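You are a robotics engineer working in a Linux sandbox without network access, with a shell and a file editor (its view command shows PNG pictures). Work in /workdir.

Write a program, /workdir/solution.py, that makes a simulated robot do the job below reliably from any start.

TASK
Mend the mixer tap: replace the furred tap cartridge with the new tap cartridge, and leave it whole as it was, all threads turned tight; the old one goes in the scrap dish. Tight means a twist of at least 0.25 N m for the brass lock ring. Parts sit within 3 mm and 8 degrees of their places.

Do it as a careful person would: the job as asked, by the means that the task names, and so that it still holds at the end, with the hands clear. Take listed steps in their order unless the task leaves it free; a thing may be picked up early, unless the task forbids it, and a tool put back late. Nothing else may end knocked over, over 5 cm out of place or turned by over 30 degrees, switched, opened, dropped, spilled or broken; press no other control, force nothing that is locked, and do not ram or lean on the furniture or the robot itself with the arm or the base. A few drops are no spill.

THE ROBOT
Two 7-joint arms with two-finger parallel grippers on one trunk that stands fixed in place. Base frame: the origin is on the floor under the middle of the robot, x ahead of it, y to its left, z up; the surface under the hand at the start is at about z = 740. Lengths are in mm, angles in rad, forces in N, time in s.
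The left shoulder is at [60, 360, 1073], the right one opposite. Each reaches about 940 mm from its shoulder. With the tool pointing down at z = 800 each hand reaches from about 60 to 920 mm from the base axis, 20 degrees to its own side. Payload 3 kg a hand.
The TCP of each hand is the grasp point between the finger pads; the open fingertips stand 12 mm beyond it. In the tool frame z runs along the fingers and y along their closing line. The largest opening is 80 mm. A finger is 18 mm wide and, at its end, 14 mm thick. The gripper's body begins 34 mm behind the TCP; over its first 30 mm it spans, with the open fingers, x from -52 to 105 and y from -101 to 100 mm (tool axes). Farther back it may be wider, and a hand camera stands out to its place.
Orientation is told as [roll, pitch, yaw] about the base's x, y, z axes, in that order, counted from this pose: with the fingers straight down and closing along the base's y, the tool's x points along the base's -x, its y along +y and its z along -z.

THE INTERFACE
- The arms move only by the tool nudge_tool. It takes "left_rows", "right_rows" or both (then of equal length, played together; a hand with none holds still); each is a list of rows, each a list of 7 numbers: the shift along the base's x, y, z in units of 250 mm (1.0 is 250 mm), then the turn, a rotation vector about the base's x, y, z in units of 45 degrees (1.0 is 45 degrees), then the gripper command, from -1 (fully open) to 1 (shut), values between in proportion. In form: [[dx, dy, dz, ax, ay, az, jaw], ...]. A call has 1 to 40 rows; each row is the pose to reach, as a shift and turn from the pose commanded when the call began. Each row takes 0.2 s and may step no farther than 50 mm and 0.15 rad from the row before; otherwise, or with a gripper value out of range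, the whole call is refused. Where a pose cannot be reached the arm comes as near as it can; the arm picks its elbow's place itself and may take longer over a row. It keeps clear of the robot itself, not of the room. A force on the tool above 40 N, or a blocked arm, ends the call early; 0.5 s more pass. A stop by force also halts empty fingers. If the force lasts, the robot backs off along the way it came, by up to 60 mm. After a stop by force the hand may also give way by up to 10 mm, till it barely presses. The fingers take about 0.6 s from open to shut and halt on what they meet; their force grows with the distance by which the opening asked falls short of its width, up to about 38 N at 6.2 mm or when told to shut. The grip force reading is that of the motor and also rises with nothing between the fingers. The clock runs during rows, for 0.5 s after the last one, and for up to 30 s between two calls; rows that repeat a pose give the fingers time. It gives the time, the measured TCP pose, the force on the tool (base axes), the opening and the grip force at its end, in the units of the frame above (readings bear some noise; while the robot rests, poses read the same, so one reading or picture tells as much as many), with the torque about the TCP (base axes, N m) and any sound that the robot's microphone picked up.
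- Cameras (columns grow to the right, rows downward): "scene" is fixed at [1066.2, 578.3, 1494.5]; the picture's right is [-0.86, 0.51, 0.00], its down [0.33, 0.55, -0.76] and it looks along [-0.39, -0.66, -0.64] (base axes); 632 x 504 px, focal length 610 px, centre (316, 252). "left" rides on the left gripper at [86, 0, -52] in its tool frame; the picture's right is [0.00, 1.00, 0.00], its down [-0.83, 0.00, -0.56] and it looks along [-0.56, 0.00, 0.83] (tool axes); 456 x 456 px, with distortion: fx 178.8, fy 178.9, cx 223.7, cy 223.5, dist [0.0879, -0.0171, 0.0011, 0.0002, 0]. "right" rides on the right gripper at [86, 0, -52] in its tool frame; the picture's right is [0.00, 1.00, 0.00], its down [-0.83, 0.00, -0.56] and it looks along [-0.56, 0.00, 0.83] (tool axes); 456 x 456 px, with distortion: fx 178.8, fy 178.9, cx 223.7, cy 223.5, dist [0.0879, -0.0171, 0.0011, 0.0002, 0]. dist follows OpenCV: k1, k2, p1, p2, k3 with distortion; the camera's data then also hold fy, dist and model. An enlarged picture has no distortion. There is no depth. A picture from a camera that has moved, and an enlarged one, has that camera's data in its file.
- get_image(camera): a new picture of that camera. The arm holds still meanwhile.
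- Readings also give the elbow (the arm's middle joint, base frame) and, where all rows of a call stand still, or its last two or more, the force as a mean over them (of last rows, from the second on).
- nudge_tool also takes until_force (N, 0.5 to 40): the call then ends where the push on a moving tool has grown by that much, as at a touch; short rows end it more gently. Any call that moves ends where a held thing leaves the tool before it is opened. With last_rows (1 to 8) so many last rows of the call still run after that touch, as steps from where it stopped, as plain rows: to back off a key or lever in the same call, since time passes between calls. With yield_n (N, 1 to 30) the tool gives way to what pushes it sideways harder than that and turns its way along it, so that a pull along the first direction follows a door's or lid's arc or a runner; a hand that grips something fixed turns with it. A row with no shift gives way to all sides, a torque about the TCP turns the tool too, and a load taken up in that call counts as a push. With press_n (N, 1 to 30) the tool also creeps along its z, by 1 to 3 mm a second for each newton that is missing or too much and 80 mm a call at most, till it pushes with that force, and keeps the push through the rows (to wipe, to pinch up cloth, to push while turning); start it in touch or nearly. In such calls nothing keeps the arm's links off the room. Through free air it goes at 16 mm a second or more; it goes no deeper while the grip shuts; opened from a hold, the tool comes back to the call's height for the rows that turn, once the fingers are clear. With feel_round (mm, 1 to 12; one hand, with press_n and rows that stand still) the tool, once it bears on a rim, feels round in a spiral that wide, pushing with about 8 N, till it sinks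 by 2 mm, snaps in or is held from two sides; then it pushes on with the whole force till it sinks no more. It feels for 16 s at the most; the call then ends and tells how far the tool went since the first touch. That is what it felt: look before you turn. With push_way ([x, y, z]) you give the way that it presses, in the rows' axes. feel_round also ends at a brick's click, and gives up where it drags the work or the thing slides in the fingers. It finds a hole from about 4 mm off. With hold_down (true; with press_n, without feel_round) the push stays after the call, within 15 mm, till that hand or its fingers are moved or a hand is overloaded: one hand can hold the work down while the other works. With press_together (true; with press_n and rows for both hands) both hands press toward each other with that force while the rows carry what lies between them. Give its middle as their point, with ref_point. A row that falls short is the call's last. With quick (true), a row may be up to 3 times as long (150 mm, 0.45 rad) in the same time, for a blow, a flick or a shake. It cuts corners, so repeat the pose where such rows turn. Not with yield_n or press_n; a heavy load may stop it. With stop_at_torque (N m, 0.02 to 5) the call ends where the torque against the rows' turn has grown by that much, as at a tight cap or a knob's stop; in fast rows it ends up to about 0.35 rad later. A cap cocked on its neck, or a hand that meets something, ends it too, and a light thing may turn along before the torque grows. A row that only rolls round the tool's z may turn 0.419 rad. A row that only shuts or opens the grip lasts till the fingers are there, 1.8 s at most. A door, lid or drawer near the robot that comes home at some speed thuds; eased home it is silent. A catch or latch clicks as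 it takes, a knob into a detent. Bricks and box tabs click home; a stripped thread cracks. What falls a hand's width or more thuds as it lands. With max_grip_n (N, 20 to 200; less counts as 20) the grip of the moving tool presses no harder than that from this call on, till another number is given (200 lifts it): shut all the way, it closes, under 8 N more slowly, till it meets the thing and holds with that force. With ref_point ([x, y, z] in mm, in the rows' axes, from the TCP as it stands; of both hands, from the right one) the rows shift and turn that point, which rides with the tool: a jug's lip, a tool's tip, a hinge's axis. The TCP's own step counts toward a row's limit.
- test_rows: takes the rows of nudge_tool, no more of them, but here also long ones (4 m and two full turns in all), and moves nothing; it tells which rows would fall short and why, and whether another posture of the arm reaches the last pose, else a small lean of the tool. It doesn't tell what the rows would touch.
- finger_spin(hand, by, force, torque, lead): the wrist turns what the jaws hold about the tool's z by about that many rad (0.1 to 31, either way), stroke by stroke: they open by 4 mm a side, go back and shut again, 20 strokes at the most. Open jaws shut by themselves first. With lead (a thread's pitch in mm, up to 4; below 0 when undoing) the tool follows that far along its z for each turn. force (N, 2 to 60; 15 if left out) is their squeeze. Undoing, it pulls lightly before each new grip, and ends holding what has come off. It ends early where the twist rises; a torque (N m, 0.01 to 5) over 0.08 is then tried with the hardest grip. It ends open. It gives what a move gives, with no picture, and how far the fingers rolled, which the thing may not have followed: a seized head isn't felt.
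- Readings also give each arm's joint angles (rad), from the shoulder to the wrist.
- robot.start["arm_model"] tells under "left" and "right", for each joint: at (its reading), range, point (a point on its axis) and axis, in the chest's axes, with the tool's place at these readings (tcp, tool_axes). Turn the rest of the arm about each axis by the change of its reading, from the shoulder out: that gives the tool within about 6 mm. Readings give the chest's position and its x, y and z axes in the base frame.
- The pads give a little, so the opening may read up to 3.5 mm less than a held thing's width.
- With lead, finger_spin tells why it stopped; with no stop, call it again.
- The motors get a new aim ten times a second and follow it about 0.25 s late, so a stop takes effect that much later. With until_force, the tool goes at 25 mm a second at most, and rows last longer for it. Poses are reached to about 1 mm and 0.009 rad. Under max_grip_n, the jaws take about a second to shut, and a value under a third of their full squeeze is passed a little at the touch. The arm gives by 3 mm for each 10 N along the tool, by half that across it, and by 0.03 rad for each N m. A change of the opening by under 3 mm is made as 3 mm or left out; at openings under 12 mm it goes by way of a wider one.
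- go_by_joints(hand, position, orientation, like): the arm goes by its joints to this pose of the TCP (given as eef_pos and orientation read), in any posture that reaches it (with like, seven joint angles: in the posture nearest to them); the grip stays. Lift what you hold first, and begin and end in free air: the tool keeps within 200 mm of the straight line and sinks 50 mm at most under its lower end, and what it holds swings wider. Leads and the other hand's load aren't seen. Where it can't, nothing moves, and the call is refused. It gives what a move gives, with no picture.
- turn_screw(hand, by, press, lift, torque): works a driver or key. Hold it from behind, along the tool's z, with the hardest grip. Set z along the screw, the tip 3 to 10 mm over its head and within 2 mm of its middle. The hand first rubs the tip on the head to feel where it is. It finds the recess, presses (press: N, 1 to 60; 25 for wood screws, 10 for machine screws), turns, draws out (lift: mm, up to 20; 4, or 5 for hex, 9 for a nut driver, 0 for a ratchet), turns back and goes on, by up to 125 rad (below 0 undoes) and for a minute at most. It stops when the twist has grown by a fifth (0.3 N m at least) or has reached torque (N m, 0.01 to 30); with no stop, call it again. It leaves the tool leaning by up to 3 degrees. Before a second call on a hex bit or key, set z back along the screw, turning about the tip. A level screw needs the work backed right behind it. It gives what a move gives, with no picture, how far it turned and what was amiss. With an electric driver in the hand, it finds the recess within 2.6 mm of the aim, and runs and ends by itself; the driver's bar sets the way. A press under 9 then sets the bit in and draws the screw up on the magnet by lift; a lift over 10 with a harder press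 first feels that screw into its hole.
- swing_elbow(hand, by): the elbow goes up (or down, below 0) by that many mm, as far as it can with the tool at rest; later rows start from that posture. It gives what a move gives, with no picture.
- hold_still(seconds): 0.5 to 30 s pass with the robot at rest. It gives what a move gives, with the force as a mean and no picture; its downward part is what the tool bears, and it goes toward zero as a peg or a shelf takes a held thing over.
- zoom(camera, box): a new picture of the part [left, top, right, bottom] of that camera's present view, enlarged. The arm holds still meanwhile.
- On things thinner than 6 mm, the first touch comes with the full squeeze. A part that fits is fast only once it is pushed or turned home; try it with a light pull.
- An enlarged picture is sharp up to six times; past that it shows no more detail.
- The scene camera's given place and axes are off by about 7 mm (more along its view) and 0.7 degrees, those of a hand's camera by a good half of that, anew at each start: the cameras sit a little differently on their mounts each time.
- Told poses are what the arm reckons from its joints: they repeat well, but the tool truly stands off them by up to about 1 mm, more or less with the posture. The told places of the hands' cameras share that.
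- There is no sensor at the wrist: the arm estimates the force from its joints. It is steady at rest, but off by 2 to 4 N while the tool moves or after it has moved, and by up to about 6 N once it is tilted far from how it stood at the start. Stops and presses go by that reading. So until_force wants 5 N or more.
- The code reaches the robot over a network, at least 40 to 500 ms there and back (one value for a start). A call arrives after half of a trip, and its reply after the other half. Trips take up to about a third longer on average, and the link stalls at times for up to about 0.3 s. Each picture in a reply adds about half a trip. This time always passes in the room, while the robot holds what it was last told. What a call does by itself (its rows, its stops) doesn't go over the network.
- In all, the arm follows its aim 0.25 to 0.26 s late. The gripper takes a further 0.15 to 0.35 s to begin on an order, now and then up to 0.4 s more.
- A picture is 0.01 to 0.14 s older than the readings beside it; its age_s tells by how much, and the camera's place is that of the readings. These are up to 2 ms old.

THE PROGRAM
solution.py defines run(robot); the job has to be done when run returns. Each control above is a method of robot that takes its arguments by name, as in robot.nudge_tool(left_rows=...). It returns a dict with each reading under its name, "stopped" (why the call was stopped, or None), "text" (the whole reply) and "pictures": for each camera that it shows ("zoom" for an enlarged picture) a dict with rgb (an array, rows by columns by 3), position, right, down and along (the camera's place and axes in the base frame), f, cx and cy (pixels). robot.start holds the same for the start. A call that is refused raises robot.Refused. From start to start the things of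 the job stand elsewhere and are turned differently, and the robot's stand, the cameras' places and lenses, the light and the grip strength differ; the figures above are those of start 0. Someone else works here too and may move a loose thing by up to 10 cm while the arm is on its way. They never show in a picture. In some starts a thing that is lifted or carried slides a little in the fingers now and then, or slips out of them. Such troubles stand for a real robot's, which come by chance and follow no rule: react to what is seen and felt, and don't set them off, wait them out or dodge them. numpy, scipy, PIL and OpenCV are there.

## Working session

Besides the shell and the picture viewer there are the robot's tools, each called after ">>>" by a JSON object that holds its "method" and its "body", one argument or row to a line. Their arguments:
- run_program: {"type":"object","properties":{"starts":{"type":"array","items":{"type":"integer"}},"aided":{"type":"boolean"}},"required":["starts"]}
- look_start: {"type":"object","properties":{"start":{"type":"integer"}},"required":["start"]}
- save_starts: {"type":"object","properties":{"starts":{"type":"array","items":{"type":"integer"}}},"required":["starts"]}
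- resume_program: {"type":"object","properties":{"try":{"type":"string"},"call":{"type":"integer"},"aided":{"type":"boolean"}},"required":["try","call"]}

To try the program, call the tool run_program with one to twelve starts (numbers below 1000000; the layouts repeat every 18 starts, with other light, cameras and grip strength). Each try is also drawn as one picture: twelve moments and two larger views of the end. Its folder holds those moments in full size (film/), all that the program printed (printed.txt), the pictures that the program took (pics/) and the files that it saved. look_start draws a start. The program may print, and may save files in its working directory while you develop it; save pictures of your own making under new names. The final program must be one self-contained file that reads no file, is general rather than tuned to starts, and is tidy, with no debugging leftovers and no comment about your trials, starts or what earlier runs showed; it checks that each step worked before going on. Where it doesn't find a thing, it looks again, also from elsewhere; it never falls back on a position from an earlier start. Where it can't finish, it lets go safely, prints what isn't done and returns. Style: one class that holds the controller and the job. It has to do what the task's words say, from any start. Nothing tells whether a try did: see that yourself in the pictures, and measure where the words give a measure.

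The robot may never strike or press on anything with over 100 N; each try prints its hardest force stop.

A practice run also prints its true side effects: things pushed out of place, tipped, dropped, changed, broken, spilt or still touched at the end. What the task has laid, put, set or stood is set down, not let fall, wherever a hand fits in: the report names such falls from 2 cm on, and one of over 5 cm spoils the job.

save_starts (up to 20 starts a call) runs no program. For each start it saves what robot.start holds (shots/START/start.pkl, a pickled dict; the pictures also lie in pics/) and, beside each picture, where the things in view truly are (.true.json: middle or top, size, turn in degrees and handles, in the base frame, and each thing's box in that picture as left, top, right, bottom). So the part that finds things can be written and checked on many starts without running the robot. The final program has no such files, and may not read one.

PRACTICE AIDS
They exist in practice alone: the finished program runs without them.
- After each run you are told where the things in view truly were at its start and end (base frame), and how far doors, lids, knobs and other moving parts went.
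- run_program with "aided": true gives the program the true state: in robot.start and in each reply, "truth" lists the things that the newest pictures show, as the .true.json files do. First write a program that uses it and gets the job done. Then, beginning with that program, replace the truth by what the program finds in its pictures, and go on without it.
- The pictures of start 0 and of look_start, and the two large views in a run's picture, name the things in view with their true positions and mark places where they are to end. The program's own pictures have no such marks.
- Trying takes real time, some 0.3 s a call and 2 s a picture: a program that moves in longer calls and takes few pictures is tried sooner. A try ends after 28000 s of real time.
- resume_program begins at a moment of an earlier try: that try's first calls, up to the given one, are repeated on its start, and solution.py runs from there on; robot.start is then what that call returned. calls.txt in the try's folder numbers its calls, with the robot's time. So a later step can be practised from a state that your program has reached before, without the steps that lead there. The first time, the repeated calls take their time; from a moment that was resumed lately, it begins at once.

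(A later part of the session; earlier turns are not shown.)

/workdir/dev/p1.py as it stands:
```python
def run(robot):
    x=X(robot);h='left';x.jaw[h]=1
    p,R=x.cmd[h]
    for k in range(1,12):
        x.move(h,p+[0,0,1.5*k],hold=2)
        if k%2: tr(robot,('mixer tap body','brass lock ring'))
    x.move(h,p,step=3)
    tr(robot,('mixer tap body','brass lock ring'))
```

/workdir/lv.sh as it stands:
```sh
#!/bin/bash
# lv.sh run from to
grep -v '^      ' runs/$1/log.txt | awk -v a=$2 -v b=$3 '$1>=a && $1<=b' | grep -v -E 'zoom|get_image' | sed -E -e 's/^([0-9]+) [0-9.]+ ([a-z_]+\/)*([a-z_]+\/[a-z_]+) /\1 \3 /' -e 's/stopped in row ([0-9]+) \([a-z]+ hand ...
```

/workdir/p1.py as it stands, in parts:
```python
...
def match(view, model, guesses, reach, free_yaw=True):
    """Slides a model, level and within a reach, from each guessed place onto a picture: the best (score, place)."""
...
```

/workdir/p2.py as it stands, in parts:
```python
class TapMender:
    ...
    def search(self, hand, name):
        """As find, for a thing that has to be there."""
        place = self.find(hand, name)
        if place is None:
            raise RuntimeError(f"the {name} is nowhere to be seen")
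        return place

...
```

```bash
cd /workdir && ./lv.sh 040_start500 145 275 190 | grep -v -E "regroup/rise|go/move|NOTE.* 0\.0[0-9] " | sed -E 's/ F \[.*w / w /; s/ g [0-9.]+ el [0-9.]+//' | head -60; grep -A1 -E "^(15[0-9]|26[0-9]) .*zoom" runs/040_start500/log.txt | grep -o "('furred[^)]*)" | uniq
```

```text
145 DROP (0.5579060979133412,16.8,'old cartridge')
147 let_go/jaws l 1 [0.0,0.0,0.0] 0.0  -> [690.2,102.9,965.0] [-0.002,-0.004,0.002] w 40.0 
153 NOTE recognise old cartridge 0.17 [702.8  30.5 752. ] yaw -0.7 up 1.0 err [0.8 0.5] -0.7
159 NOTE recognise old cartridge 0.17 [702.1  30.4 752. ] yaw 0.4 up 1.0 err [0.1 0.4] 0.4
161 close_in/move l 1 [0.0,0.0,-36.0] 0.0  -> [702.5,30.9,818.0] [-0.004,0.004,-0.792] w 42.9 
162 close_in/lower l 8 [-0.0,-0.0,-22.0] 0.0 {'until_force': 6.0} -> [702.9,30.9,799.2] [-0.004,0.004,-0.792] w 42.9 ["STOP8 touch
163 close_in/lower l 2 [-0.0,-0.0,-3.2] 0.0 {'until_force': 6.0} -> [703.1,30.9,799.1] [-0.004,0.002,-0.792] w 42.9 ["STOP2 touch
175 NOTE recognise old cartridge 0.12 [702.8  31.8 752. ] yaw -0.7 up 1.0 err [0.8 1.8] -0.7
180 NOTE recognise old cartridge 0.14 [702.7  27.5 752. ] yaw -0.3 up 1.0 err [ 0.7 -2.5] -0.3
190 shove/lower l 17 [-0.0,-0.0,-50.0] 0.0 {'until_force': 6.0} -> [715.2,71.9,780.2] [0.004,0.002,-1.565] w 0.0 
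191 locate/shove l 12 [-31.8,31.8,0.0] 0.0 {'until_force': 14.0} -> [684.1,102.8,781.0] [0.004,0.0,-1.565] w 0.0 
192 shove/rise l 8 [0.0,0.0,184.0] 0.0  -> [683.8,103.8,964.7] [0.004,0.002,-1.565] w 0.0 
193 let_go/jaws l 1 [0.0,0.0,0.0] 0.0  -> [683.8,103.7,964.9] [0.004,0.002,-1.565] w 40.0 
201 NOTE recognise old cartridge 0.12 [702.9  31.6 752. ] yaw -1.4 up 1.0 err [0.9 1.6] -1.4
206 NOTE recognise old cartridge 0.14 [702.4  27.2 752. ] yaw -0.2 up 1.0 err [ 0.4 -2.8] -0.2
216 shove/lower l 17 [-0.0,-0.0,-50.0] 0.0 {'until_force': 6.0} -> [709.8,78.5,781.3] [0.002,0.0,-0.784] w 0.0 
217 locate/shove l 12 [-31.8,31.8,0.0] 0.0 {'until_force': 14.0} -> [678.7,111.0,780.8] [0.002,-0.002,-0.784] w 0.0 
218 shove/rise l 8 [0.0,0.0,184.2] 0.0  -> [677.9,110.8,965.8] [0.002,-0.002,-0.784] w 0.0 
219 let_go/jaws l 1 [0.0,0.0,0.0] 0.0  -> [677.9,110.7,965.8] [0.002,-0.002,-0.784] w 40.0 
227 NOTE recognise old cartridge 0.12 [703.   31.8 752. ] yaw -1.2 up 1.0 err [1.  1.8] -1.2
228 scrap/locate/take_turn/withdraw go_by_joints {'hand': 'left','position': [460.1,467.1,1109.4],'orientation': [0.002,-0.003,0.002],'like': [0.354,-0.077,0.089,2.075,0.007,1.143,0.442]}
233 NOTE recognise old cartridge 0.14 [702.5  27.1 752. ] yaw -0.3 up 1.0 err [ 0.5 -2.9] -0.3
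243 shove/lower l 17 [-0.0,-0.0,-50.0] 0.0 {'until_force': 6.0} -> [756.0,29.9,788.5] [0.0,-0.004,-1.176] w 0.0 
244 locate/shove l 16 [-44.5,44.5,0.0] 0.0 {'until_force': 14.0} -> [710.8,74.4,788.7] [0.002,-0.004,-1.176] w 0.0 
245 shove/rise l 8 [0.0,0.0,176.3] 0.0  -> [711.1,74.6,965.5] [0.0,-0.004,-1.176] w 0.0 
246 let_go/jaws l 1 [0.0,0.0,0.0] 0.0  -> [711.0,74.6,965.8] [0.002,-0.004,-1.176] w 40.0 
248 NOTE block tap 0.35 [725.  -59.9 752. ] yaw -0.2 up 1.0 err [1.4 0.1] -0.2
249 NOTE top tap 0.10 [723.8 -60.  752. ] yaw -0.2 up 1.0 err [ 0.2 -0. ] -0.2
250 NOTE height old cartridge 0.11 lift 4.5 turned 0.0 11 11 11 11 11 11 11 10 11 10 10 9 9 9 9 8 true -97.0 90.0 (old truth)
251 close_in/move l 2 [0.1,-0.1,-45.5] 0.0  -> [723.5,-60.4,920.0] [0.0,-0.002,-0.009] w 42.9 
252 close_in/lower l 8 [-0.0,-0.0,-22.0] 0.0 {'until_force': 6.0} -> [724.2,-59.8,897.4] [0.0,-0.002,0.0] w 42.9 
253 grip/jaws l 1 [0.0,0.0,0.0] 0.0  -> [724.2,-59.7,897.4] [0.0,-0.002,0.0] w 0.0 
254 let_go/jaws l 1 [0.0,0.0,0.0] 0.0  -> [724.2,-59.7,897.5] [0.0,-0.002,0.0] w 40.0 
260 NOTE recognise old cartridge 0.17 [702.8  30.5 752. ] yaw -1.9 up 1.0 err [0.8 0.5] -1.9
264 NOTE recognise old cartridge 0.17 [701.8  30.  752. ] yaw -0.6 up 1.0 err [-0.2  0. ] -0.6
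266 close_in/move l 1 [0.0,0.0,-36.0] 0.0  -> [701.8,30.5,818.0] [-0.002,-0.003,-0.81] w 42.9 
267 close_in/lower l 8 [-0.0,-0.0,-22.0] 0.0 {'until_force': 6.0} -> [702.9,30.6,799.1] [-0.003,-0.003,-0.81] w 42.9 ['stops so far: 1,the hardest a
268 close_in/lower l 2 [-0.0,-0.0,-3.1] 0.0 {'until_force': 6.0} -> [703.0,30.6,799.1] [-0.002,-0.003,-0.81] w 42.9 ['stops so far: 1,the hardest at
('furred ', [702.0, 30.0, 783.0], 90.0, 0)
```

```bash
cd /workdir && ./lv.sh 040_start508 156 184 190 | grep -v -E "regroup/rise|NOTE.* 0\.0[0-9] " | sed -E 's/ F \[.*w / w /; s/ g [0-9.]+ el [0-9.]+//' | head -40; echo; grep -o -E "\('brass l[^)]*\)" runs/040_start511/log.txt | uniq | tr '\n' ' '; ./lv.sh 040_start511 120 226 170 | grep -E "NOTE|shove |set_down/lower|DROP" | grep -v -E "NOTE.* 0\.0[0-9] "| sed -E 's/ F \[.*w / w /; s/ g [0-9.]+ el [0-9.]+//'
```

```text
156 NOTE recognise old cartridge 0.19 [706.3 131.3 752. ] yaw -0.3 up 1.0 err [1.3 1.3] -0.3
157 go/move l 6 [41.6,60.6,0.0] -0.81  -> [706.5,131.3,1080.7] [-0.003,0.002,-0.807] w 43.0 
158 go/move l 3 [0.0,0.0,-115.0] 0.0  -> [706.4,131.5,965.6] [-0.002,0.001,-0.803] w 43.0 
159 go/move l 3 [0.0,0.0,-111.0] 0.0  -> [706.1,131.6,855.0] [-0.002,0.002,-0.801] w 43.0 
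160 NOTE recognise old cartridge 0.18 [705.5 131.4 752. ] yaw 0.8 up 1.0 err [0.5 1.4] 0.8
161 go/move l 1 [-0.8,0.1,0.0] 0.02  -> [706.0,131.7,854.3] [-0.002,0.002,-0.784] w 43.0 
162 close_in/move l 1 [0.0,0.0,-36.0] 0.0  -> [705.3,131.7,818.1] [-0.002,0.002,-0.785] w 43.0 
163 close_in/lower l 8 [-0.0,-0.0,-22.0] 0.0 {'until_force': 6.0} -> [705.9,131.3,799.8] [-0.004,0.002,-0.785] w 43.0 ["STOP8 touch
164 close_in/lower l 2 [-0.0,-0.0,-3.8] 0.0 {'until_force': 6.0} -> [706.0,131.4,799.8] [-0.004,0.002,-0.785] w 43.0 ["STOP2 touch
167 go/move l 6 [-48.0,6.0,0.0] -0.79  -> [657.8,137.7,964.5] [0.0,0.002,-1.573] w 0.0 
168 go/move l 1 [0.0,0.0,-20.0] 0.0  -> [657.0,137.5,944.9] [-0.002,0.004,-1.574] w 0.0 
169 go/move l 3 [0.0,0.0,-110.0] -0.0  -> [657.2,137.9,835.1] [0.0,0.002,-1.574] w 0.0 
170 shove/lower l 17 [-0.0,-0.0,-50.0] 0.0 {'until_force': 6.0} -> [657.6,137.5,784.7] [-0.002,0.002,-1.574] w 0.0 
171 pick_up/shove l 32 [128.0,0.0,0.0] 0.0 {'until_force': 14.0} -> [784.9,137.3,784.3] [-0.002,0.002,-1.574] w 0.0 
172 shove/rise l 8 [0.0,0.0,180.7] 0.0  -> [785.1,138.4,966.2] [0.0,0.002,-1.573] w 0.0 
173 let_go/jaws l 1 [0.0,0.0,0.0] 0.0  -> [785.1,138.2,965.9] [-0.002,0.002,-1.573] w 40.0 
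176 go/move l 3 [-0.4,0.8,114.3] -0.0  -> [785.1,138.2,1079.3] [-0.002,0.002,-1.573] w 40.0 
177 go/move l 12 [-120.4,-67.5,0.0] 1.57  -> [665.3,71.5,1079.7] [0.002,0.002,0.004] w 40.0 
179 NOTE recognise old cartridge 0.18 [ 662.7 -208.9  752.4] yaw -152.4 up -0.0 err [-146.3 -338.9] 36.6 (old truth)
180 NOTE recognise old cartridge 0.20 [809.6 130.9 752. ] yaw -6.6 up 1.0 err [0.6 0.9] 2.4
181 go/move l 15 [127.1,65.7,0.0] -2.06  -> [791.3,136.4,1079.9] [0.01,-0.002,-2.057] w 43.0 
182 go/move l 3 [17.8,-5.5,-115.0] 0.0  -> [809.3,130.9,964.1] [0.003,-0.002,-2.052] w 43.0 
183 go/move l 3 [0.0,0.0,-111.0] -0.0  -> [809.4,130.6,853.6] [0.003,-0.003,-2.054] w 43.0 
184 NOTE recognise old cartridge 0.23 [809.4 130.5 752. ] yaw -7.5 up 1.0 err [0.4 0.5] 1.5

('brass l', [723.0, 90.0, 873.0], 90.0, 0) ('brass l', [801.0, 199.0, 760.0], -43.0, 0) ('brass l', [852.0, 150.0, 760.0], -41.0, 0) ('brass l', [844.0, 176.0, 772.0], 32.0, 90) ('brass l', [860.0, 154.0, 760.0], -15.0, 0) 121 NOTE recognise dish 0.24 [688.5 255.  752. ] yaw 0.1 up 1.0 err [-0.5  0. ] 0.1
124 set_down/lower l 14 [-0.0,-0.0,-41.0] 0.0 {'until_force': 6.0} -> [801.3,198.2,765.1] [0.0,0.0,-1.572] w 40.0 ["STOP14 touc
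129 NOTE block tap 0.39 [724.8  90.3 752. ] yaw -0.2 up 1.0 err [1.2 0.3] -0.2
130 NOTE top tap 0.24 [723.6  90.2 752. ] yaw -0.2 up 1.0 err [0.  0.2] -0.2
131 NOTE height old cartridge 0.23 lift 0.0 turned 0.0 19 23 19 15 15 14 13 13 11 11 11 11 11 10 10 10 true 0.0 90.0
139 NOTE recognise dish 0.36 [689.2 254.8 752. ] yaw 0.1 up 1.0 err [ 0.2 -0.2] 0.1
140 DROP (0.2991949280345176,16.8,'old cartridge')
148 NOTE recognise old cartridge 0.22 [686.1 254.8 756. ] yaw 3.3 up 1.0 err [-0.9 -0.2] 1.3
151 NOTE recognise dish 0.39 [689.  255.1 752. ] yaw 0.2 up 1.0 err [0.  0.1] 0.2
152 NOTE recognise old cartridge 0.21 [686.7 255.4 756. ] yaw 1.6 up 1.0 err [-0.3  0.4] -0.4
158 NOTE recognise new cartridge 0.21 [649. -97. 752.] yaw 49.0 up 1.0 err [1. 0.] 2.0
166 NOTE block tap 0.37 [725.2  91.2 752. ] yaw -0.8 up 1.0 err [1.6 1.2] -0.8
167 NOTE top tap 0.27 [724.1  90.9 752. ] yaw -0.8 up 1.0 err [0.5 0.9] -0.8
168 NOTE hand new cartridge 0.21 slide -0.0 tilt 0.0 true -1.1 tilt 3
176 NOTE block tap 0.37 [725.7  91.1 752. ] yaw -0.8 up 1.0 err [2.1 1.1] -0.8
177 NOTE top tap 0.20 [724.8  91.2 752. ] yaw -0.8 up 1.0 err [1.2 1.2] -0.8
178 NOTE height new cartridge 0.21 lift 0.0 turned 0.0 15 21 20 15 13 13 12 12 11 11 10 11 10 9 9 9 true 0.0 -92.0
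189 NOTE recognise ring 0.38 [850.8 150.8 752. ] yaw 4.5 up 1.0 err [-1.2  0.8] 0.0
198 pick_up/shove l 12 [-17.2,41.6,0.0] 0.0 {'press_n': 8.0,'push_way': [0,0,-1]} -> [815.7,203.5,765.4] [0.007,0.0,-1.569] w 0.0
206 NOTE recognise ring 0.25 [848.  169.4 772.3] yaw 122.8 up 0.0 err [ 4.  -6.6] 0.0
214 pick_up/shove l 17 [29.8,-46.2,38.0] 0.0 {'until_force': 14.0} -> [843.8,174.6,808.3] [0.002,0.0,-2.356] w 0.0 ['left hand o
223 NOTE recognise ring 0.36 [858.5 155.1 752. ] yaw 3.2 up 1.0 err [-1.5  1.1] 0.0
```

```bash
cd /workdir && cat > t14.py <<'EOF'
import glob,re,numpy as np,ast
n=0
for f in sorted(glob.glob('runs/0[1-4]*/log.txt')):
    last={};out=[];seen=False;call=0
    for l in open(f):
        m=re.match(r'(\d+) ',l)
        if m: call=int(m[1])
        if l.startswith('       [('):
            seen=True
            for x in ast.literal_eval(l.strip()):
                k=x[0];c=np.array(x[1])
                if k not in('brass l','tap lev','chrome ','new tap','furred ','scrap d'): continue
                if k in last and c[2]<790 and last[k][0][2]<790 and np.linalg.norm(c-last[k][0])>12: out.append((k,last[k][1],call,last[k][0].astype(int).tolist(),(c-last[k][0]).astype(int).tolist(),x[3]))
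                last[k]=(c,call)
        elif re.search(r'DROP|left the|shove |pick_up/rise|fetch/rise',l):
            if re.search(r'DROP|left the',l): last={}
            elif 'shove' in l: last={}
            else:
                p=np.array(eval(re.search(r'-> (\[.*?\])',l)[1]));last={k:v for k,v in last.items() if np.linalg.norm((v[0]-p)[:2])>45}
        elif 'set_down/let_go' in l:
            pass
    n+=seen
    if out: print(f.split('/')[1],out[:3])
print(n)
EOF
python3 t14.py
```

```text
019_start0 [('tap lev', 54, 60, [795, 460, 787], [0, 0, -31], 0), ('chrome ', 70, 77, [696, 473, 783], [0, 0, -30], 0)]
019_start12 [('chrome ', 73, 79, [792, -360, 783], [-1, 0, -30], 0)]
021_start0 [('tap lev', 53, 60, [797, 448, 775], [-6, -1, -19], 0), ('chrome ', 71, 78, [696, 472, 783], [0, 1, -30], 0), ('brass l', 109, 164, [780, 508, 779], [1, 0, -31], 0)]
021_start1 [('tap lev', 52, 58, [795, 351, 785], [-1, 0, -29], 0), ('chrome ', 68, 75, [696, 364, 782], [0, 0, -29], 0), ('brass l', 106, 122, [768, 412, 778], [1, 0, -30], 0)]
021_start12 [('chrome ', 71, 77, [793, -359, 783], [0, 0, -30], 0)]
021_start8 [('brass l', 105, 120, [617, 215, 779], [0, 1, -31], 0)]
024_start201 [('tap lev', 250, 253, [766, 242, 756], [57, 31, 0], 0)]
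024_start205 [('brass l', 129, 168, [800, 379, 748], [68, 6, 0], 0)]
024_start207 [('chrome ', 222, 225, [813, 328, 753], [54, -4, 0], 0)]
029_start235 [('brass l', 175, 181, [726, 287, 760], [10, -6, -4], 25)]
029_start237 [('new tap', 1439, 1447, [727, -176, 764], [-35, -3, 1], 90)]
030_start310 [('chrome ', 223, 226, [730, -236, 753], [75, -43, 0], 0)]
030_start317 [('chrome ', 225, 228, [740, -42, 765], [-49, -1, 0], 0)]
033_start362 [('chrome ', 326, 332, [688, -80, 765], [37, -59, 0], 0), ('chrome ', 332, 336, [725, -139, 765], [10, -17, 0], 0)]
038_start382 [('brass l', 627, 631, [717, 315, 748], [-50, 84, 0], 0)]
040_start509 [('tap lev', 314, 317, [779, -53, 768], [-86, -25, 0], 0)]
040_start511 [('brass l', 178, 184, [801, 199, 760], [51, -49, 0], 0)]
040_start517 [('tap lev', 91, 99, [744, -154, 768], [42, 52, 0], 0)]
73
```

```bash
cd /workdir && wc -l p1.py p2.py dev.py && cat p1.py
```

```text
  421 p1.py
 1081 p2.py
   88 dev.py
 1590 total
"""Mends a mixer tap: strips it, swaps the cartridge and builds it up again. Lengths in mm, angles in rad."""
from collections import namedtuple
from itertools import product

import cv2
import numpy as np
from scipy.ndimage import map_coordinates
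from scipy.optimize import least_squares, minimize
from scipy.spatial.transform import Rotation

HANDS = ("left", "right")
UP = np.array([0.0, 0.0, 1.0])
COMPASS = np.arange(-np.pi, np.pi, np.pi / 8)
TOOL_DOWN = Rotation.from_matrix(np.diag([-1.0, 1.0, -1.0]))
TABLE_Z, MAT_Z, CARRY_Z, HIGH_Z = 740.0, 752.0, 965.0, 1080.0
MEETING_POINT = np.array([520.0, 0.0, 1180.0])
ATTEMPTS = 12

# Where a thing is: the middle of its foot and its attitude.
Place = namedtuple("Place", "foot turn")
# A picture without distortion: the camera's place, its axes as columns, focal length and centre.
View = namedtuple("View", "rgb eye axes f centre")
# How a thing looks. outside, bore: (height, radius) profiles of a turned body; rims: its sharp circles as
# (height, radius[, y]); boxes: (x from, x to, y from, y to, z from, z to); lines: further edges as runs of points.
Shape = namedtuple("Shape", "outside bore rims boxes lines", defaults=((),) * 5)
# How a part is handled. layer: how many others lie under it on the tap; seat: the height of its foot there;
# hold: that of the grip over its foot; width: what the shut fingers read; opening: that with which they come.
Part = namedtuple("Part", "layer seat height hold width opening")
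# Where the TCP goes to grip a part, with which yaw and opening, and what the shut fingers may read there.
Grip = namedtuple("Grip", "point yaw opening widths")
# How the shut fingertips push a part: where the TCP starts, how it moves, and the hand's yaw and tilt.
Push = namedtuple("Push", "merit hand start stroke yaw tilt")
# How a thing is looked for: its colour if that is its own, its middle and radius, the yaw after which it looks
# the same again, the least score of its edges, and the attitudes (turns about z, x, y) that a fall may leave it in.
Looks = namedtuple("Looks", "colour middle radius period score tumbles", defaults=[()])


def rounded_rim(half_x, half_y, corner, height):
    """The straight runs of a level rectangle with rounded corners."""
    return ([[(side * half_x, y, height) for y in (corner - half_y, half_y - corner)] for side in (-1, 1)]
            + [[(x, side * half_y, height) for x in (corner - half_x, half_x - corner)] for side in (-1, 1)])


def on_leaflet(y, way):
    """The point of the leaflet, which leans back from its foot, that lies so far along it and up it."""
    return -way * np.sin(LEAFLET_LEAN), y, way * np.cos(LEAFLET_LEAN)


LEAFLET_HALF, LEAFLET_LENGTH, LEAFLET_LEAN = 210.0, 306.0, np.pi / 6
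# Its side edges and the printed frames of its lower half as (y, way up, y, way up).
LEAFLET_LINES = [(-210, 0, -210, 143), (210, 0, 210, 143), (-201, 143, 201, 143), (-101, 11, -101, 200),
                 (0, 143, 0, 200), (101, 143, 101, 200), (51, 11, 51, 143), (102, 16, 102, 121),
                 (191, 16, 191, 121), (102, 16, 191, 16), (102, 121, 191, 121)]
CARTRIDGE = Shape(outside=[(0, 12.4), (29.5, 12.4), (29.6, 8.8), (43.6, 8.8)],
                  rims=[(0, 12.4), (29.5, 12.4), (29.6, 8.8), (43.6, 8.6)],
                  boxes=[(-3.9, 3.9, -3.9, 3.9, 43.6, 60.6), (-2.8, 2.8, 12, 14.5, 3, 23.5),
                         (-2.8, 2.8, -14.5, -12, 3, 23.5)])
SHAPES = {
    "mat": Shape(boxes=[(-140, 140, -230, 230, 0, 12)]),
    "tray": Shape(lines=rounded_rim(150, 115, 30, 28) + rounded_rim(143, 108, 25, 28)),
    "leaflet": Shape(lines=[[on_leaflet(*line[:2]), on_leaflet(*line[2:])] for line in LEAFLET_LINES]),
    "dish": Shape(lines=rounded_rim(50, 50, 10, 21) + rounded_rim(47, 47, 8, 22)),
    "tap": Shape(outside=[(30, 23.3), (110, 23.3)], boxes=[(-60, 60, -70, 70, 0, 30)]),
    "seat": Shape(outside=[(80, 23.3), (110.6, 23.3), (110.7, 17), (123, 17)],
                  bore=[(97, 13), (121.6, 13), (123, 14.1)],
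                  rims=[(110.6, 23.2), (123, 17), (123, 14.1), (121.6, 13)]),
    "lever": Shape(outside=[(0, 21.1), (20.2, 21.1), (25, 16)],
                   rims=[(0, 21.1), (20.2, 21), (25, 16), (25.2, 2.5, 4), (25.2, 2.5, -4)],
                   lines=[[(20, side * 10.7, 24.5), (72, side * 8, 31)] for side in (-1, 1)]),
    "dome": Shape(outside=[(0, 23.5), (14, 23.4), (18, 23), (21, 22), (24, 20.4), (26, 17.2), (27.4, 13)],
                  bore=[(0, 21.5), (20, 21), (24.3, 17), (24.4, 10.4), (27.5, 10.4)],
                  rims=[(0, 23.5), (0, 21.5), (27.4, 10.4), (24.4, 10.4)]),
    "ring": Shape(outside=[(0, 20.3), (16, 20.3), (17, 19.5)], bore=[(0, 17), (13, 17), (13.1, 10.2), (17, 10.2)],
                  rims=[(0, 20.3), (0, 17), (17, 19.5), (17, 10.2)]),
    "old cartridge": CARTRIDGE,
    "new cartridge": CARTRIDGE,
}
PARTS = {
    "lever": Part(3, 894.0, 25.0, 13.5, 42.3, 60.0),
    "dome": Part(2, 863.0, 27.0, 13.5, 46.9, 64.0),
    "ring": Part(1, 865.0, 17.0, 13.5, 40.0, 56.0),
    "old cartridge": Part(0, 849.0, 62.0, 44.0, 16.8, 42.0),
    "new cartridge": Part(0, 849.0, 62.0, 44.0, 16.8, 42.0),
}
# The room that each thing takes up, as boxes.
BULK = {
    "mat": [(-140, 140, -230, 230, 0, 12)],
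    "tray": [(-150, 150, -115, 115, 0, 30), (-125, 125, -102, 102, 0, 60), (-90, 90, -75, 75, 0, 118)],
    "leaflet": [(-193, on_leaflet(0, way - 17)[0], -LEAFLET_HALF, LEAFLET_HALF, 0, on_leaflet(0, way)[2])
                for way in np.linspace(17, LEAFLET_LENGTH, 18)],
    "dish": [(-51, -45, -51, 51, 0, 23), (45, 51, -51, 51, 0, 23), (-51, 51, -51, -45, 0, 23),
             (-51, 51, 45, 51, 0, 23)],
    "tap": [(-61, 61, -71, 71, 0, 31), (-24, 24, -24, 24, 0, 160), (0, 116, -14, 14, 0, 123)],
    "working room": [(-27, 120, -27, 27, 0, 175)],
    "lever": [(-22, 22, -22, 22, 0, 26), (0, 76, -12, 12, 18, 32)],
    "dome": [(-24, 24, -24, 24, 0, 28)],
    "ring": [(-21, 21, -21, 21, 0, 17)],
    "old cartridge": [(-13, 13, -15, 15, 0, 62)],
    "new cartridge": [(-13, 13, -15, 15, 0, 62)],
}
TAP_TOP = [(-26, 26, -26, 26, 105, 172), (0, 80, -14, 14, 158, 177)]
LYING = [(roll, 0, np.pi / 2) for roll in (-0.7, 0.0, 0.7)]
LOOKS = {
    "mat": Looks("green", (0, 0, 12), 270.0, np.pi, 0.17),
    "tray": Looks("teal", (0, 0, 60), 190.0, np.pi, 0.10),
    "dish": Looks("red", (0, 0, 12), 70.0, np.pi / 2, 0.13),
    "tap": Looks("wood", (0, 0, 30), 92.0, np.pi, 0.11),
    "lever": Looks(None, (19, 0, 17), 53.0, 2 * np.pi, 0.115,
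                   [(0, np.pi, -0.08), (0, np.pi / 2, 0.18), (0, -np.pi / 2, 0.18)]),
    "dome": Looks(None, (0, 0, 14), 28.0, 0.0, 0.085, [(0, np.pi, 0)]),
    "ring": Looks(None, (0, 0, 9), 26.0, 0.0, 0.15, [(0, np.pi, 0), (0, 0, np.pi / 2)]),
    "old cartridge": Looks(None, (0, 0, 24), 36.0, np.pi, 0.105, LYING),
    "new cartridge": Looks("deep blue", (0, 0, 24), 36.0, np.pi, 0.105, LYING),
}
THREAD_PITCH, DOT_GAP, DOT_Z, FINGERTIP = 1.5, 8.0, 919.2, 12.0
# Points on the gripper's body and on the wrist, in the tool's frame.
HAND_BODY = (list(product(np.linspace(-32, 32, 5), np.linspace(-101, 101, 15), [-31.0]))
             + list(product(np.linspace(-52, 105, 12), (-24, -8, 8, 24), [-31.0]))
             + list(product((-60, 0, 60), (-60, 0, 60), (-130, -180, -230))))
MAP_CORNER, MAP_STEP, MAP_CELLS = np.array([200.0, -800.0]), 2.0, (500, 800)
EDGE_DIRECTIONS, SHADOW_WEIGHT, FINGERTIP_SLOPE, PART_AREA = 16, 0.33, 0.24, 400.0


# ---------------------------------------------------------------------- geometry

def spin(angle):
    """The turn about the vertical."""
    return Rotation.from_rotvec(UP * angle)


def tilted(yaw, tilt):
    """The attitude of a hand that leans toward its camera's side."""
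    return spin(yaw) * Rotation.from_euler("y", -tilt)


def wrap(angle, period=2 * np.pi):
    """The angle nearest to zero among those a whole number of periods away."""
    return (angle + period / 2) % period - period / 2


def yaw_of(turn):
    """The part of a turn that goes about the vertical."""
    _, _, z, w = turn.as_quat()
    return wrap(2 * np.arctan2(z, w))


def heading(vector):
    return np.arctan2(vector[1], vector[0])


def is_upright(place):
    return place.turn.apply(UP)[2] > 0.7


def is_on_edge(name, place):
    """Whether one of the flat parts stands like a wheel."""
    return "cartridge" not in name and abs(place.turn.apply(UP)[2]) < 0.6


def hub(name, place):
    """The point halfway up a part's axis."""
    return place.foot + place.turn.apply(UP * LOOKS[name].middle[2])


def unit(vector):
    return vector / np.linalg.norm(vector)


def local(points, place):
    """Points as seen from a place."""
    return place.turn.inv().apply(points - place.foot)


def corners(box, place):
    return place.foot + place.turn.apply(list(product(box[0:2], box[2:4], box[4:6])))


def cells(points):
    """The cells of a height map over which points lie."""
    index = np.round((points[..., :2] - MAP_CORNER) / MAP_STEP)
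    return np.clip(index, 0, np.subtract(MAP_CELLS, 1)).astype(np.int32)


def height_map(things, margin):
    """A map of how high these things, given by name and place, stand when widened by a margin."""
    heights = np.full(MAP_CELLS, TABLE_Z, np.float32)
    boxes = [corners(box, place) for name, place in things.items() for box in BULK[name]]
    for box in sorted(boxes, key=lambda box: box[:, 2].max()):
        cv2.fillConvexPoly(heights, cv2.convexHull(cells(box)[:, ::-1].copy()), box[:, 2].max())
    size = 2 * round(abs(margin) / MAP_STEP) + 1
    spread = cv2.dilate if margin > 0 else cv2.erode
    return spread(heights, cv2.getStructuringElement(cv2.MORPH_ELLIPSE, (size, size)))


def heights_at(skyline, points):
    index = cells(points)
    return skyline[index[..., 0], index[..., 1]]


def hand_fits(skyline, path, turn, opening):
    """Whether fingers, gripper body and wrist stay above a height map at a point, or all along a row of points."""
    fingers = [(x, side * (opening / 2 + y), FINGERTIP) for x, side, y in product((-9, 9), (-1, 1), (0, 14))]
    points = path[..., None, :] + (turn * TOOL_DOWN).apply(fingers + HAND_BODY)
    return bool(np.all(points[..., 2] > heights_at(skyline, points)))


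def is_inside(shape, points):
    x, y, z = np.moveaxis(points, -1, 0)
    inside = np.zeros(x.shape, bool)
    if shape.outside:
        radius = np.hypot(x, y)
        inside = radius < np.interp(z, *np.transpose(shape.outside), left=0, right=0) - 0.2
        if shape.bore:
            inside &= radius > np.interp(z, *np.transpose(shape.bore), left=-1, right=-1) + 0.2
    for x0, x1, y0, y1, z0, z1 in shape.boxes:
        inside |= (x0 < x) & (x < x1) & (y0 < y) & (y < y1) & (z0 < z) & (z < z1)
    return inside


def edge_runs(shape, eye):
    """The edges and the silhouette of a shape as runs of points, for an eye in the shape's frame."""
    runs = [np.array(line, float) for line in shape.lines]
    angles = np.linspace(0, 2 * np.pi, 73)
    for height, radius, *offset in shape.rims:
        runs.append(np.c_[radius * np.cos(angles), radius * np.sin(angles) + sum(offset), np.full(73, height)])
    for x0, x1, y0, y1, z0, z1 in shape.boxes:
        corners = [(x0, y0), (x1, y0), (x1, y1), (x0, y1), (x0, y0)]
        runs += [np.array([(*one, z), (*other, z)]) for z in (z0, z1) for one, other in zip(corners, corners[1:])]
        runs += [np.array([(x, y, z0), (x, y, z1)]) for x, y in corners[:4]]
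    for low, high in zip(shape.outside, shape.outside[1:]):
        heights, radii = np.array([low, high], float).T
        cosine = (radii[0] + np.diff(radii) / np.diff(heights) * (eye[2] - heights[0])) / np.hypot(*eye[:2])
        if abs(cosine[0]) < 1:
            for angle in np.arctan2(eye[1], eye[0]) + np.array([-1, 1]) * np.arccos(cosine):
                runs.append(np.c_[radii * np.cos(angle), radii * np.sin(angle), heights])
    return runs


def visible_edges(model, eye, place, spacing):
    """Middles and spans of short edge pieces that an eye sees of a model, a list of (shape, height) at a place."""
    eye = local(eye, place)
    middles, spans = [], []
    for shape, height in model:
        for run in edge_runs(shape, eye - UP * height):
            length = np.r_[0, np.cumsum(np.linalg.norm(np.diff(run, axis=0), axis=1))]
            steps = np.linspace(0, length[-1], int(np.ceil(length[-1] / spacing)) + 1)
            points = np.transpose([np.interp(steps, length, column) for column in run.T]) + UP * height
            middles.append((points[1:] + points[:-1]) / 2)
            spans.append(np.diff(points, axis=0))
    middles, spans = np.concatenate(middles), np.concatenate(spans)
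    sight = (eye - middles) / np.linalg.norm(eye - middles, axis=1, keepdims=True)
    rays = middles[:, None] + sight[:, None] * np.geomspace(0.8, 120, 40)[:, None]
    hidden = np.any([is_inside(shape, rays - UP * height).any(axis=1) for shape, height in model], axis=0)
    return place.turn.apply(middles[~hidden]), place.turn.apply(spans[~hidden])


# ---------------------------------------------------------------------- pictures

def view_of(picture, mount_error=(0, 0, 0, 0, 0, 0)):
    """A picture with its camera's data, corrected by a shift and a turn in the camera's own axes."""
    axes = np.transpose([picture["right"], picture["down"], picture["along"]])
    return View(np.ascontiguousarray(picture["rgb"], np.uint8), picture["position"] + axes @ mount_error[:3],
                axes @ Rotation.from_rotvec(mount_error[3:]).as_matrix(), picture["f"],
                np.array([picture["cx"], picture["cy"]]))


def pixels(view, points):
    seen = (points - view.eye) @ view.axes
    return view.centre + view.f * seen[..., :2] / np.maximum(seen[..., 2:], 1.0)


def on_level(view, pixel, height):
    """The point at a height that a pixel shows."""
    ray = view.axes @ np.r_[(pixel - view.centre) / view.f, 1.0]
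    return view.eye + ray * (height - view.eye[2]) / min(ray[2], -0.01)


def shades(rgb):
    """A picture smoothed and on a logarithmic scale, where light of another strength only adds a constant."""
    return np.log(cv2.GaussianBlur(rgb.astype(np.float32), (0, 0), 1.0) + 8)


def blobs(mask):
    """Centres and areas in pixels of the patches of a mask, the largest first."""
    mask = cv2.morphologyEx(mask.astype(np.uint8), cv2.MORPH_OPEN, np.ones((3, 3)))
    found = []
    for contour in cv2.findContours(mask, cv2.RETR_EXTERNAL, cv2.CHAIN_APPROX_NONE)[0]:
        moments = cv2.moments(cv2.convexHull(contour))
        if moments["m00"] > 8:
            found.append((np.array([moments["m10"], moments["m01"]]) / moments["m00"], moments["m00"]))
    return sorted(found, key=lambda patch: -patch[1])


def tint(view, colour):
    """For each pixel, by how much it has more of a colour than it needs to count as such."""
    red, green, blue = np.moveaxis(shades(view.rgb), -1, 0)
    return {"red": np.minimum(red - green - 0.3, (red - green) / 2 - (green - blue)),
            "blue": np.minimum(blue - red - 0.3, blue - green - 0.1),
            "deep blue": np.minimum(blue - red - 0.55, blue - green - 0.28),
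            "green": np.minimum(green - red - 0.15, green - blue + 0.1),
            "teal": np.minimum(green - red - 0.45, blue - red - 0.4),
            "wood": np.minimum(red - green - 0.15, green - blue - 0.3)}[colour]


def patches(view, colour, level=0.0):
    return blobs(tint(view, colour) > level)


def cartridge_at(view, place):
    """Which of the two cartridges a view shows at a place: they have one shape, but only the new one is blue."""
    body = pixels(view, corners((-7, 7, -7, 7, 5, 25), place))
    is_blue = np.median(map_coordinates(tint(view, "blue"), body.T[::-1], order=0)) > -0.25
    return "new cartridge" if is_blue else "old cartridge"


def changes(before, view, boxes):
    """The patches in which a view differs from an earlier one from the same spot, except within some boxes."""
    marks = np.float32(before.centre + before.f * np.array(list(product((-0.5, 0.5), (-0.8, 0.0)))))
    shifted = np.float32([pixels(view, on_level(before, mark, MAT_Z)) for mark in marks])
    old = shades(cv2.warpPerspective(before.rgb, cv2.getPerspectiveTransform(marks, shifted), view.rgb.shape[:2],
                                     borderMode=cv2.BORDER_REPLICATE))
    new = shades(view.rgb)
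    new -= np.median(new - old, axis=(0, 1))
    change = new - np.clip(new, cv2.erode(old, None), cv2.dilate(old, None))
    excess = np.max([np.ptp(change, axis=2), change.max(axis=2), -SHADOW_WEIGHT * change.min(axis=2)], axis=0)
    excess = cv2.morphologyEx(excess, cv2.MORPH_CLOSE, np.ones((5, 5)))
    excess[int(view.centre[1] + FINGERTIP_SLOPE * view.f):] = 0
    for box in boxes:
        cv2.fillConvexPoly(excess, cv2.convexHull(np.int32(np.clip(pixels(view, box).round(), -1e4, 1e4))), 0)
    return blobs(excess > 0.17)


def lever_dots(view, height):
    """The pixels of the red and the blue dot on the lever's top, or None."""
    best, least = None, 1.0
    for level in (0.0, 0.2, 0.4):
        for (red, red_area), (blue, blue_area) in product(patches(view, "red", level), patches(view, "blue", level)):
            gap = np.linalg.norm(on_level(view, red, height) - on_level(view, blue, height))
            size = np.sqrt(red_area * blue_area) / (0.24 * np.sum((red - blue) ** 2) + 1)
            misfit = np.abs(np.log([(gap / DOT_GAP) ** 2 + 1e-6, red_area / blue_area, size])).sum()
            if misfit < least:
                best, least = np.array([red, blue]), misfit
    return best


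def edge_maps(view, blur):
    """For each direction, how clearly an edge with that normal passes through each pixel."""
    image = cv2.GaussianBlur(np.sqrt(view.rgb.astype(np.float32) + 10), (0, 0), 1.2)
    dx, dy = cv2.Sobel(image, -1, 1, 0), cv2.Sobel(image, -1, 0, 1)
    xx, xy, yy = (dx * dx).sum(axis=2), (dx * dy).sum(axis=2), (dy * dy).sum(axis=2)
    strength = np.sqrt(xx + yy)
    ridge = np.maximum(strength - cv2.GaussianBlur(strength, (0, 0), 2.5), 0)
    ridge /= ridge + 0.15 * strength + 0.6 * np.median(strength) + 0.02
    normal = np.arctan2(2 * xy, xx - yy) / 2
    return np.array([cv2.GaussianBlur(ridge * np.cos(normal - step * np.pi / EDGE_DIRECTIONS) ** 24, (0, 0), blur)
                     for step in range(EDGE_DIRECTIONS)], np.float32)


def edge_score(view, maps, feet, middles, spans, strict=False):
    """How well edge pieces lie on a picture's edges, for each of several feet from which they are counted.

    The strict score is a geometric mean, which stays low unless the pieces are borne out all round."""
    at = pixels(view, feet[:, None] + middles)
    along = pixels(view, feet.mean(axis=0) + middles + spans) - pixels(view, feet.mean(axis=0) + middles)
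    direction = np.round(np.arctan2(along[:, 0], -along[:, 1]) / np.pi * EDGE_DIRECTIONS) % EDGE_DIRECTIONS
    values = map_coordinates(maps, [np.broadcast_to(direction, at.shape[:-1]), at[..., 1], at[..., 0]], order=1)
    weights = np.linalg.norm(along, axis=1)
    weights /= weights.sum() + 1e-6
    return np.exp(np.log(values + 0.03) @ weights) - 0.03 if strict else values @ weights


def match(view, model, guesses, reach, free_yaw=True):
    """Slides a model, level and within a reach, from each guessed place onto a picture: the best (score, place)."""
    pixel = np.linalg.norm(guesses[0].foot - view.eye) / view.f
    step = max(reach / 18, 2.5 * pixel)
    coarse, fine = edge_maps(view, 0.6 * step / pixel), edge_maps(view, 1.0)
    line = step * np.arange(-int(reach / step), int(reach / step) + 1)
    grid = np.array(list(product(line, line, [0.0])))
    starts = []
    for guess in guesses:
        edges = visible_edges(model, view.eye, guess, 12 * pixel)
        scores = edge_score(view, coarse, guess.foot + grid, *edges, strict=True)
        for _ in range(3):
            best = grid[scores.argmax()]
            starts.append((scores.max(), Place(guess.foot + best, guess.turn)))
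            scores[np.linalg.norm(grid - best, axis=1) < 2.5 * step] = -1
    fits = [settle(view, fine, model, settle(view, coarse, model, start, step, free_yaw)[1], 1.5 * pixel, free_yaw)
            for _, start in sorted(starts, key=lambda start: -start[0])[:6]]
    return max(fits, key=lambda fit: fit[0])


def settle(view, maps, model, place, step, free_yaw):
    """Climbs from a place to the nearest one at which a model lies best on the edges: (strict score, place)."""
    middles, spans = visible_edges(model, view.eye, place, 6 * np.linalg.norm(place.foot - view.eye) / view.f)
    per_mm = free_yaw / np.linalg.norm(middles[:, :2], axis=1).mean()

    def score(change, strict=False):
        turn, foot = spin(change[2] * per_mm), place.foot + [[*change[:2], 0]]
        return edge_score(view, maps, foot, turn.apply(middles), turn.apply(spans), strict)[0]

    best = minimize(lambda change: -score(change), np.zeros(3), method="Nelder-Mead",
                    options=dict(initial_simplex=np.eye(4, 3, -1) * step, xatol=step / 15, fatol=1.0)).x
    return score(best, strict=True), Place(place.foot + [*best[:2], 0], spin(best[2] * per_mm) * place.turn)


def fit_mount(pictures, dots, top):
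    """The camera error and the tap's place that best explain the lever's dots in several pictures, and the misfit."""
    def misfits(values):
        error, middle, yaw = values[:6], values[6:9], values[9]
        points = middle + np.outer([-0.5, 0.5], spin(yaw).apply([0, DOT_GAP, 0]))
        rows = []
        for picture, seen in zip(pictures, dots):
            view = view_of(picture, error)
            red, blue = (pixels(view, points) - seen) * np.linalg.norm(middle - view.eye) / view.f
            rows += [(red + blue) / 0.3, (blue - red) / 0.05]
        return np.r_[np.ravel(rows), error / [4, 4, 6, 0.007, 0.007, 0.007], (middle[2] - DOT_Z) / 0.7]

    red, blue = (on_level(view_of(pictures[0]), dot, DOT_Z) for dot in dots[0])
    yaw = np.arctan2(red[0] - blue[0], blue[1] - red[1])
    fit = least_squares(misfits, np.r_[np.zeros(6), top, yaw], x_scale="jac")
    return np.sqrt(np.mean(fit.fun ** 2)), fit.x[:6], Place(np.r_[fit.x[6:8], MAT_Z], spin(fit.x[9]))
```

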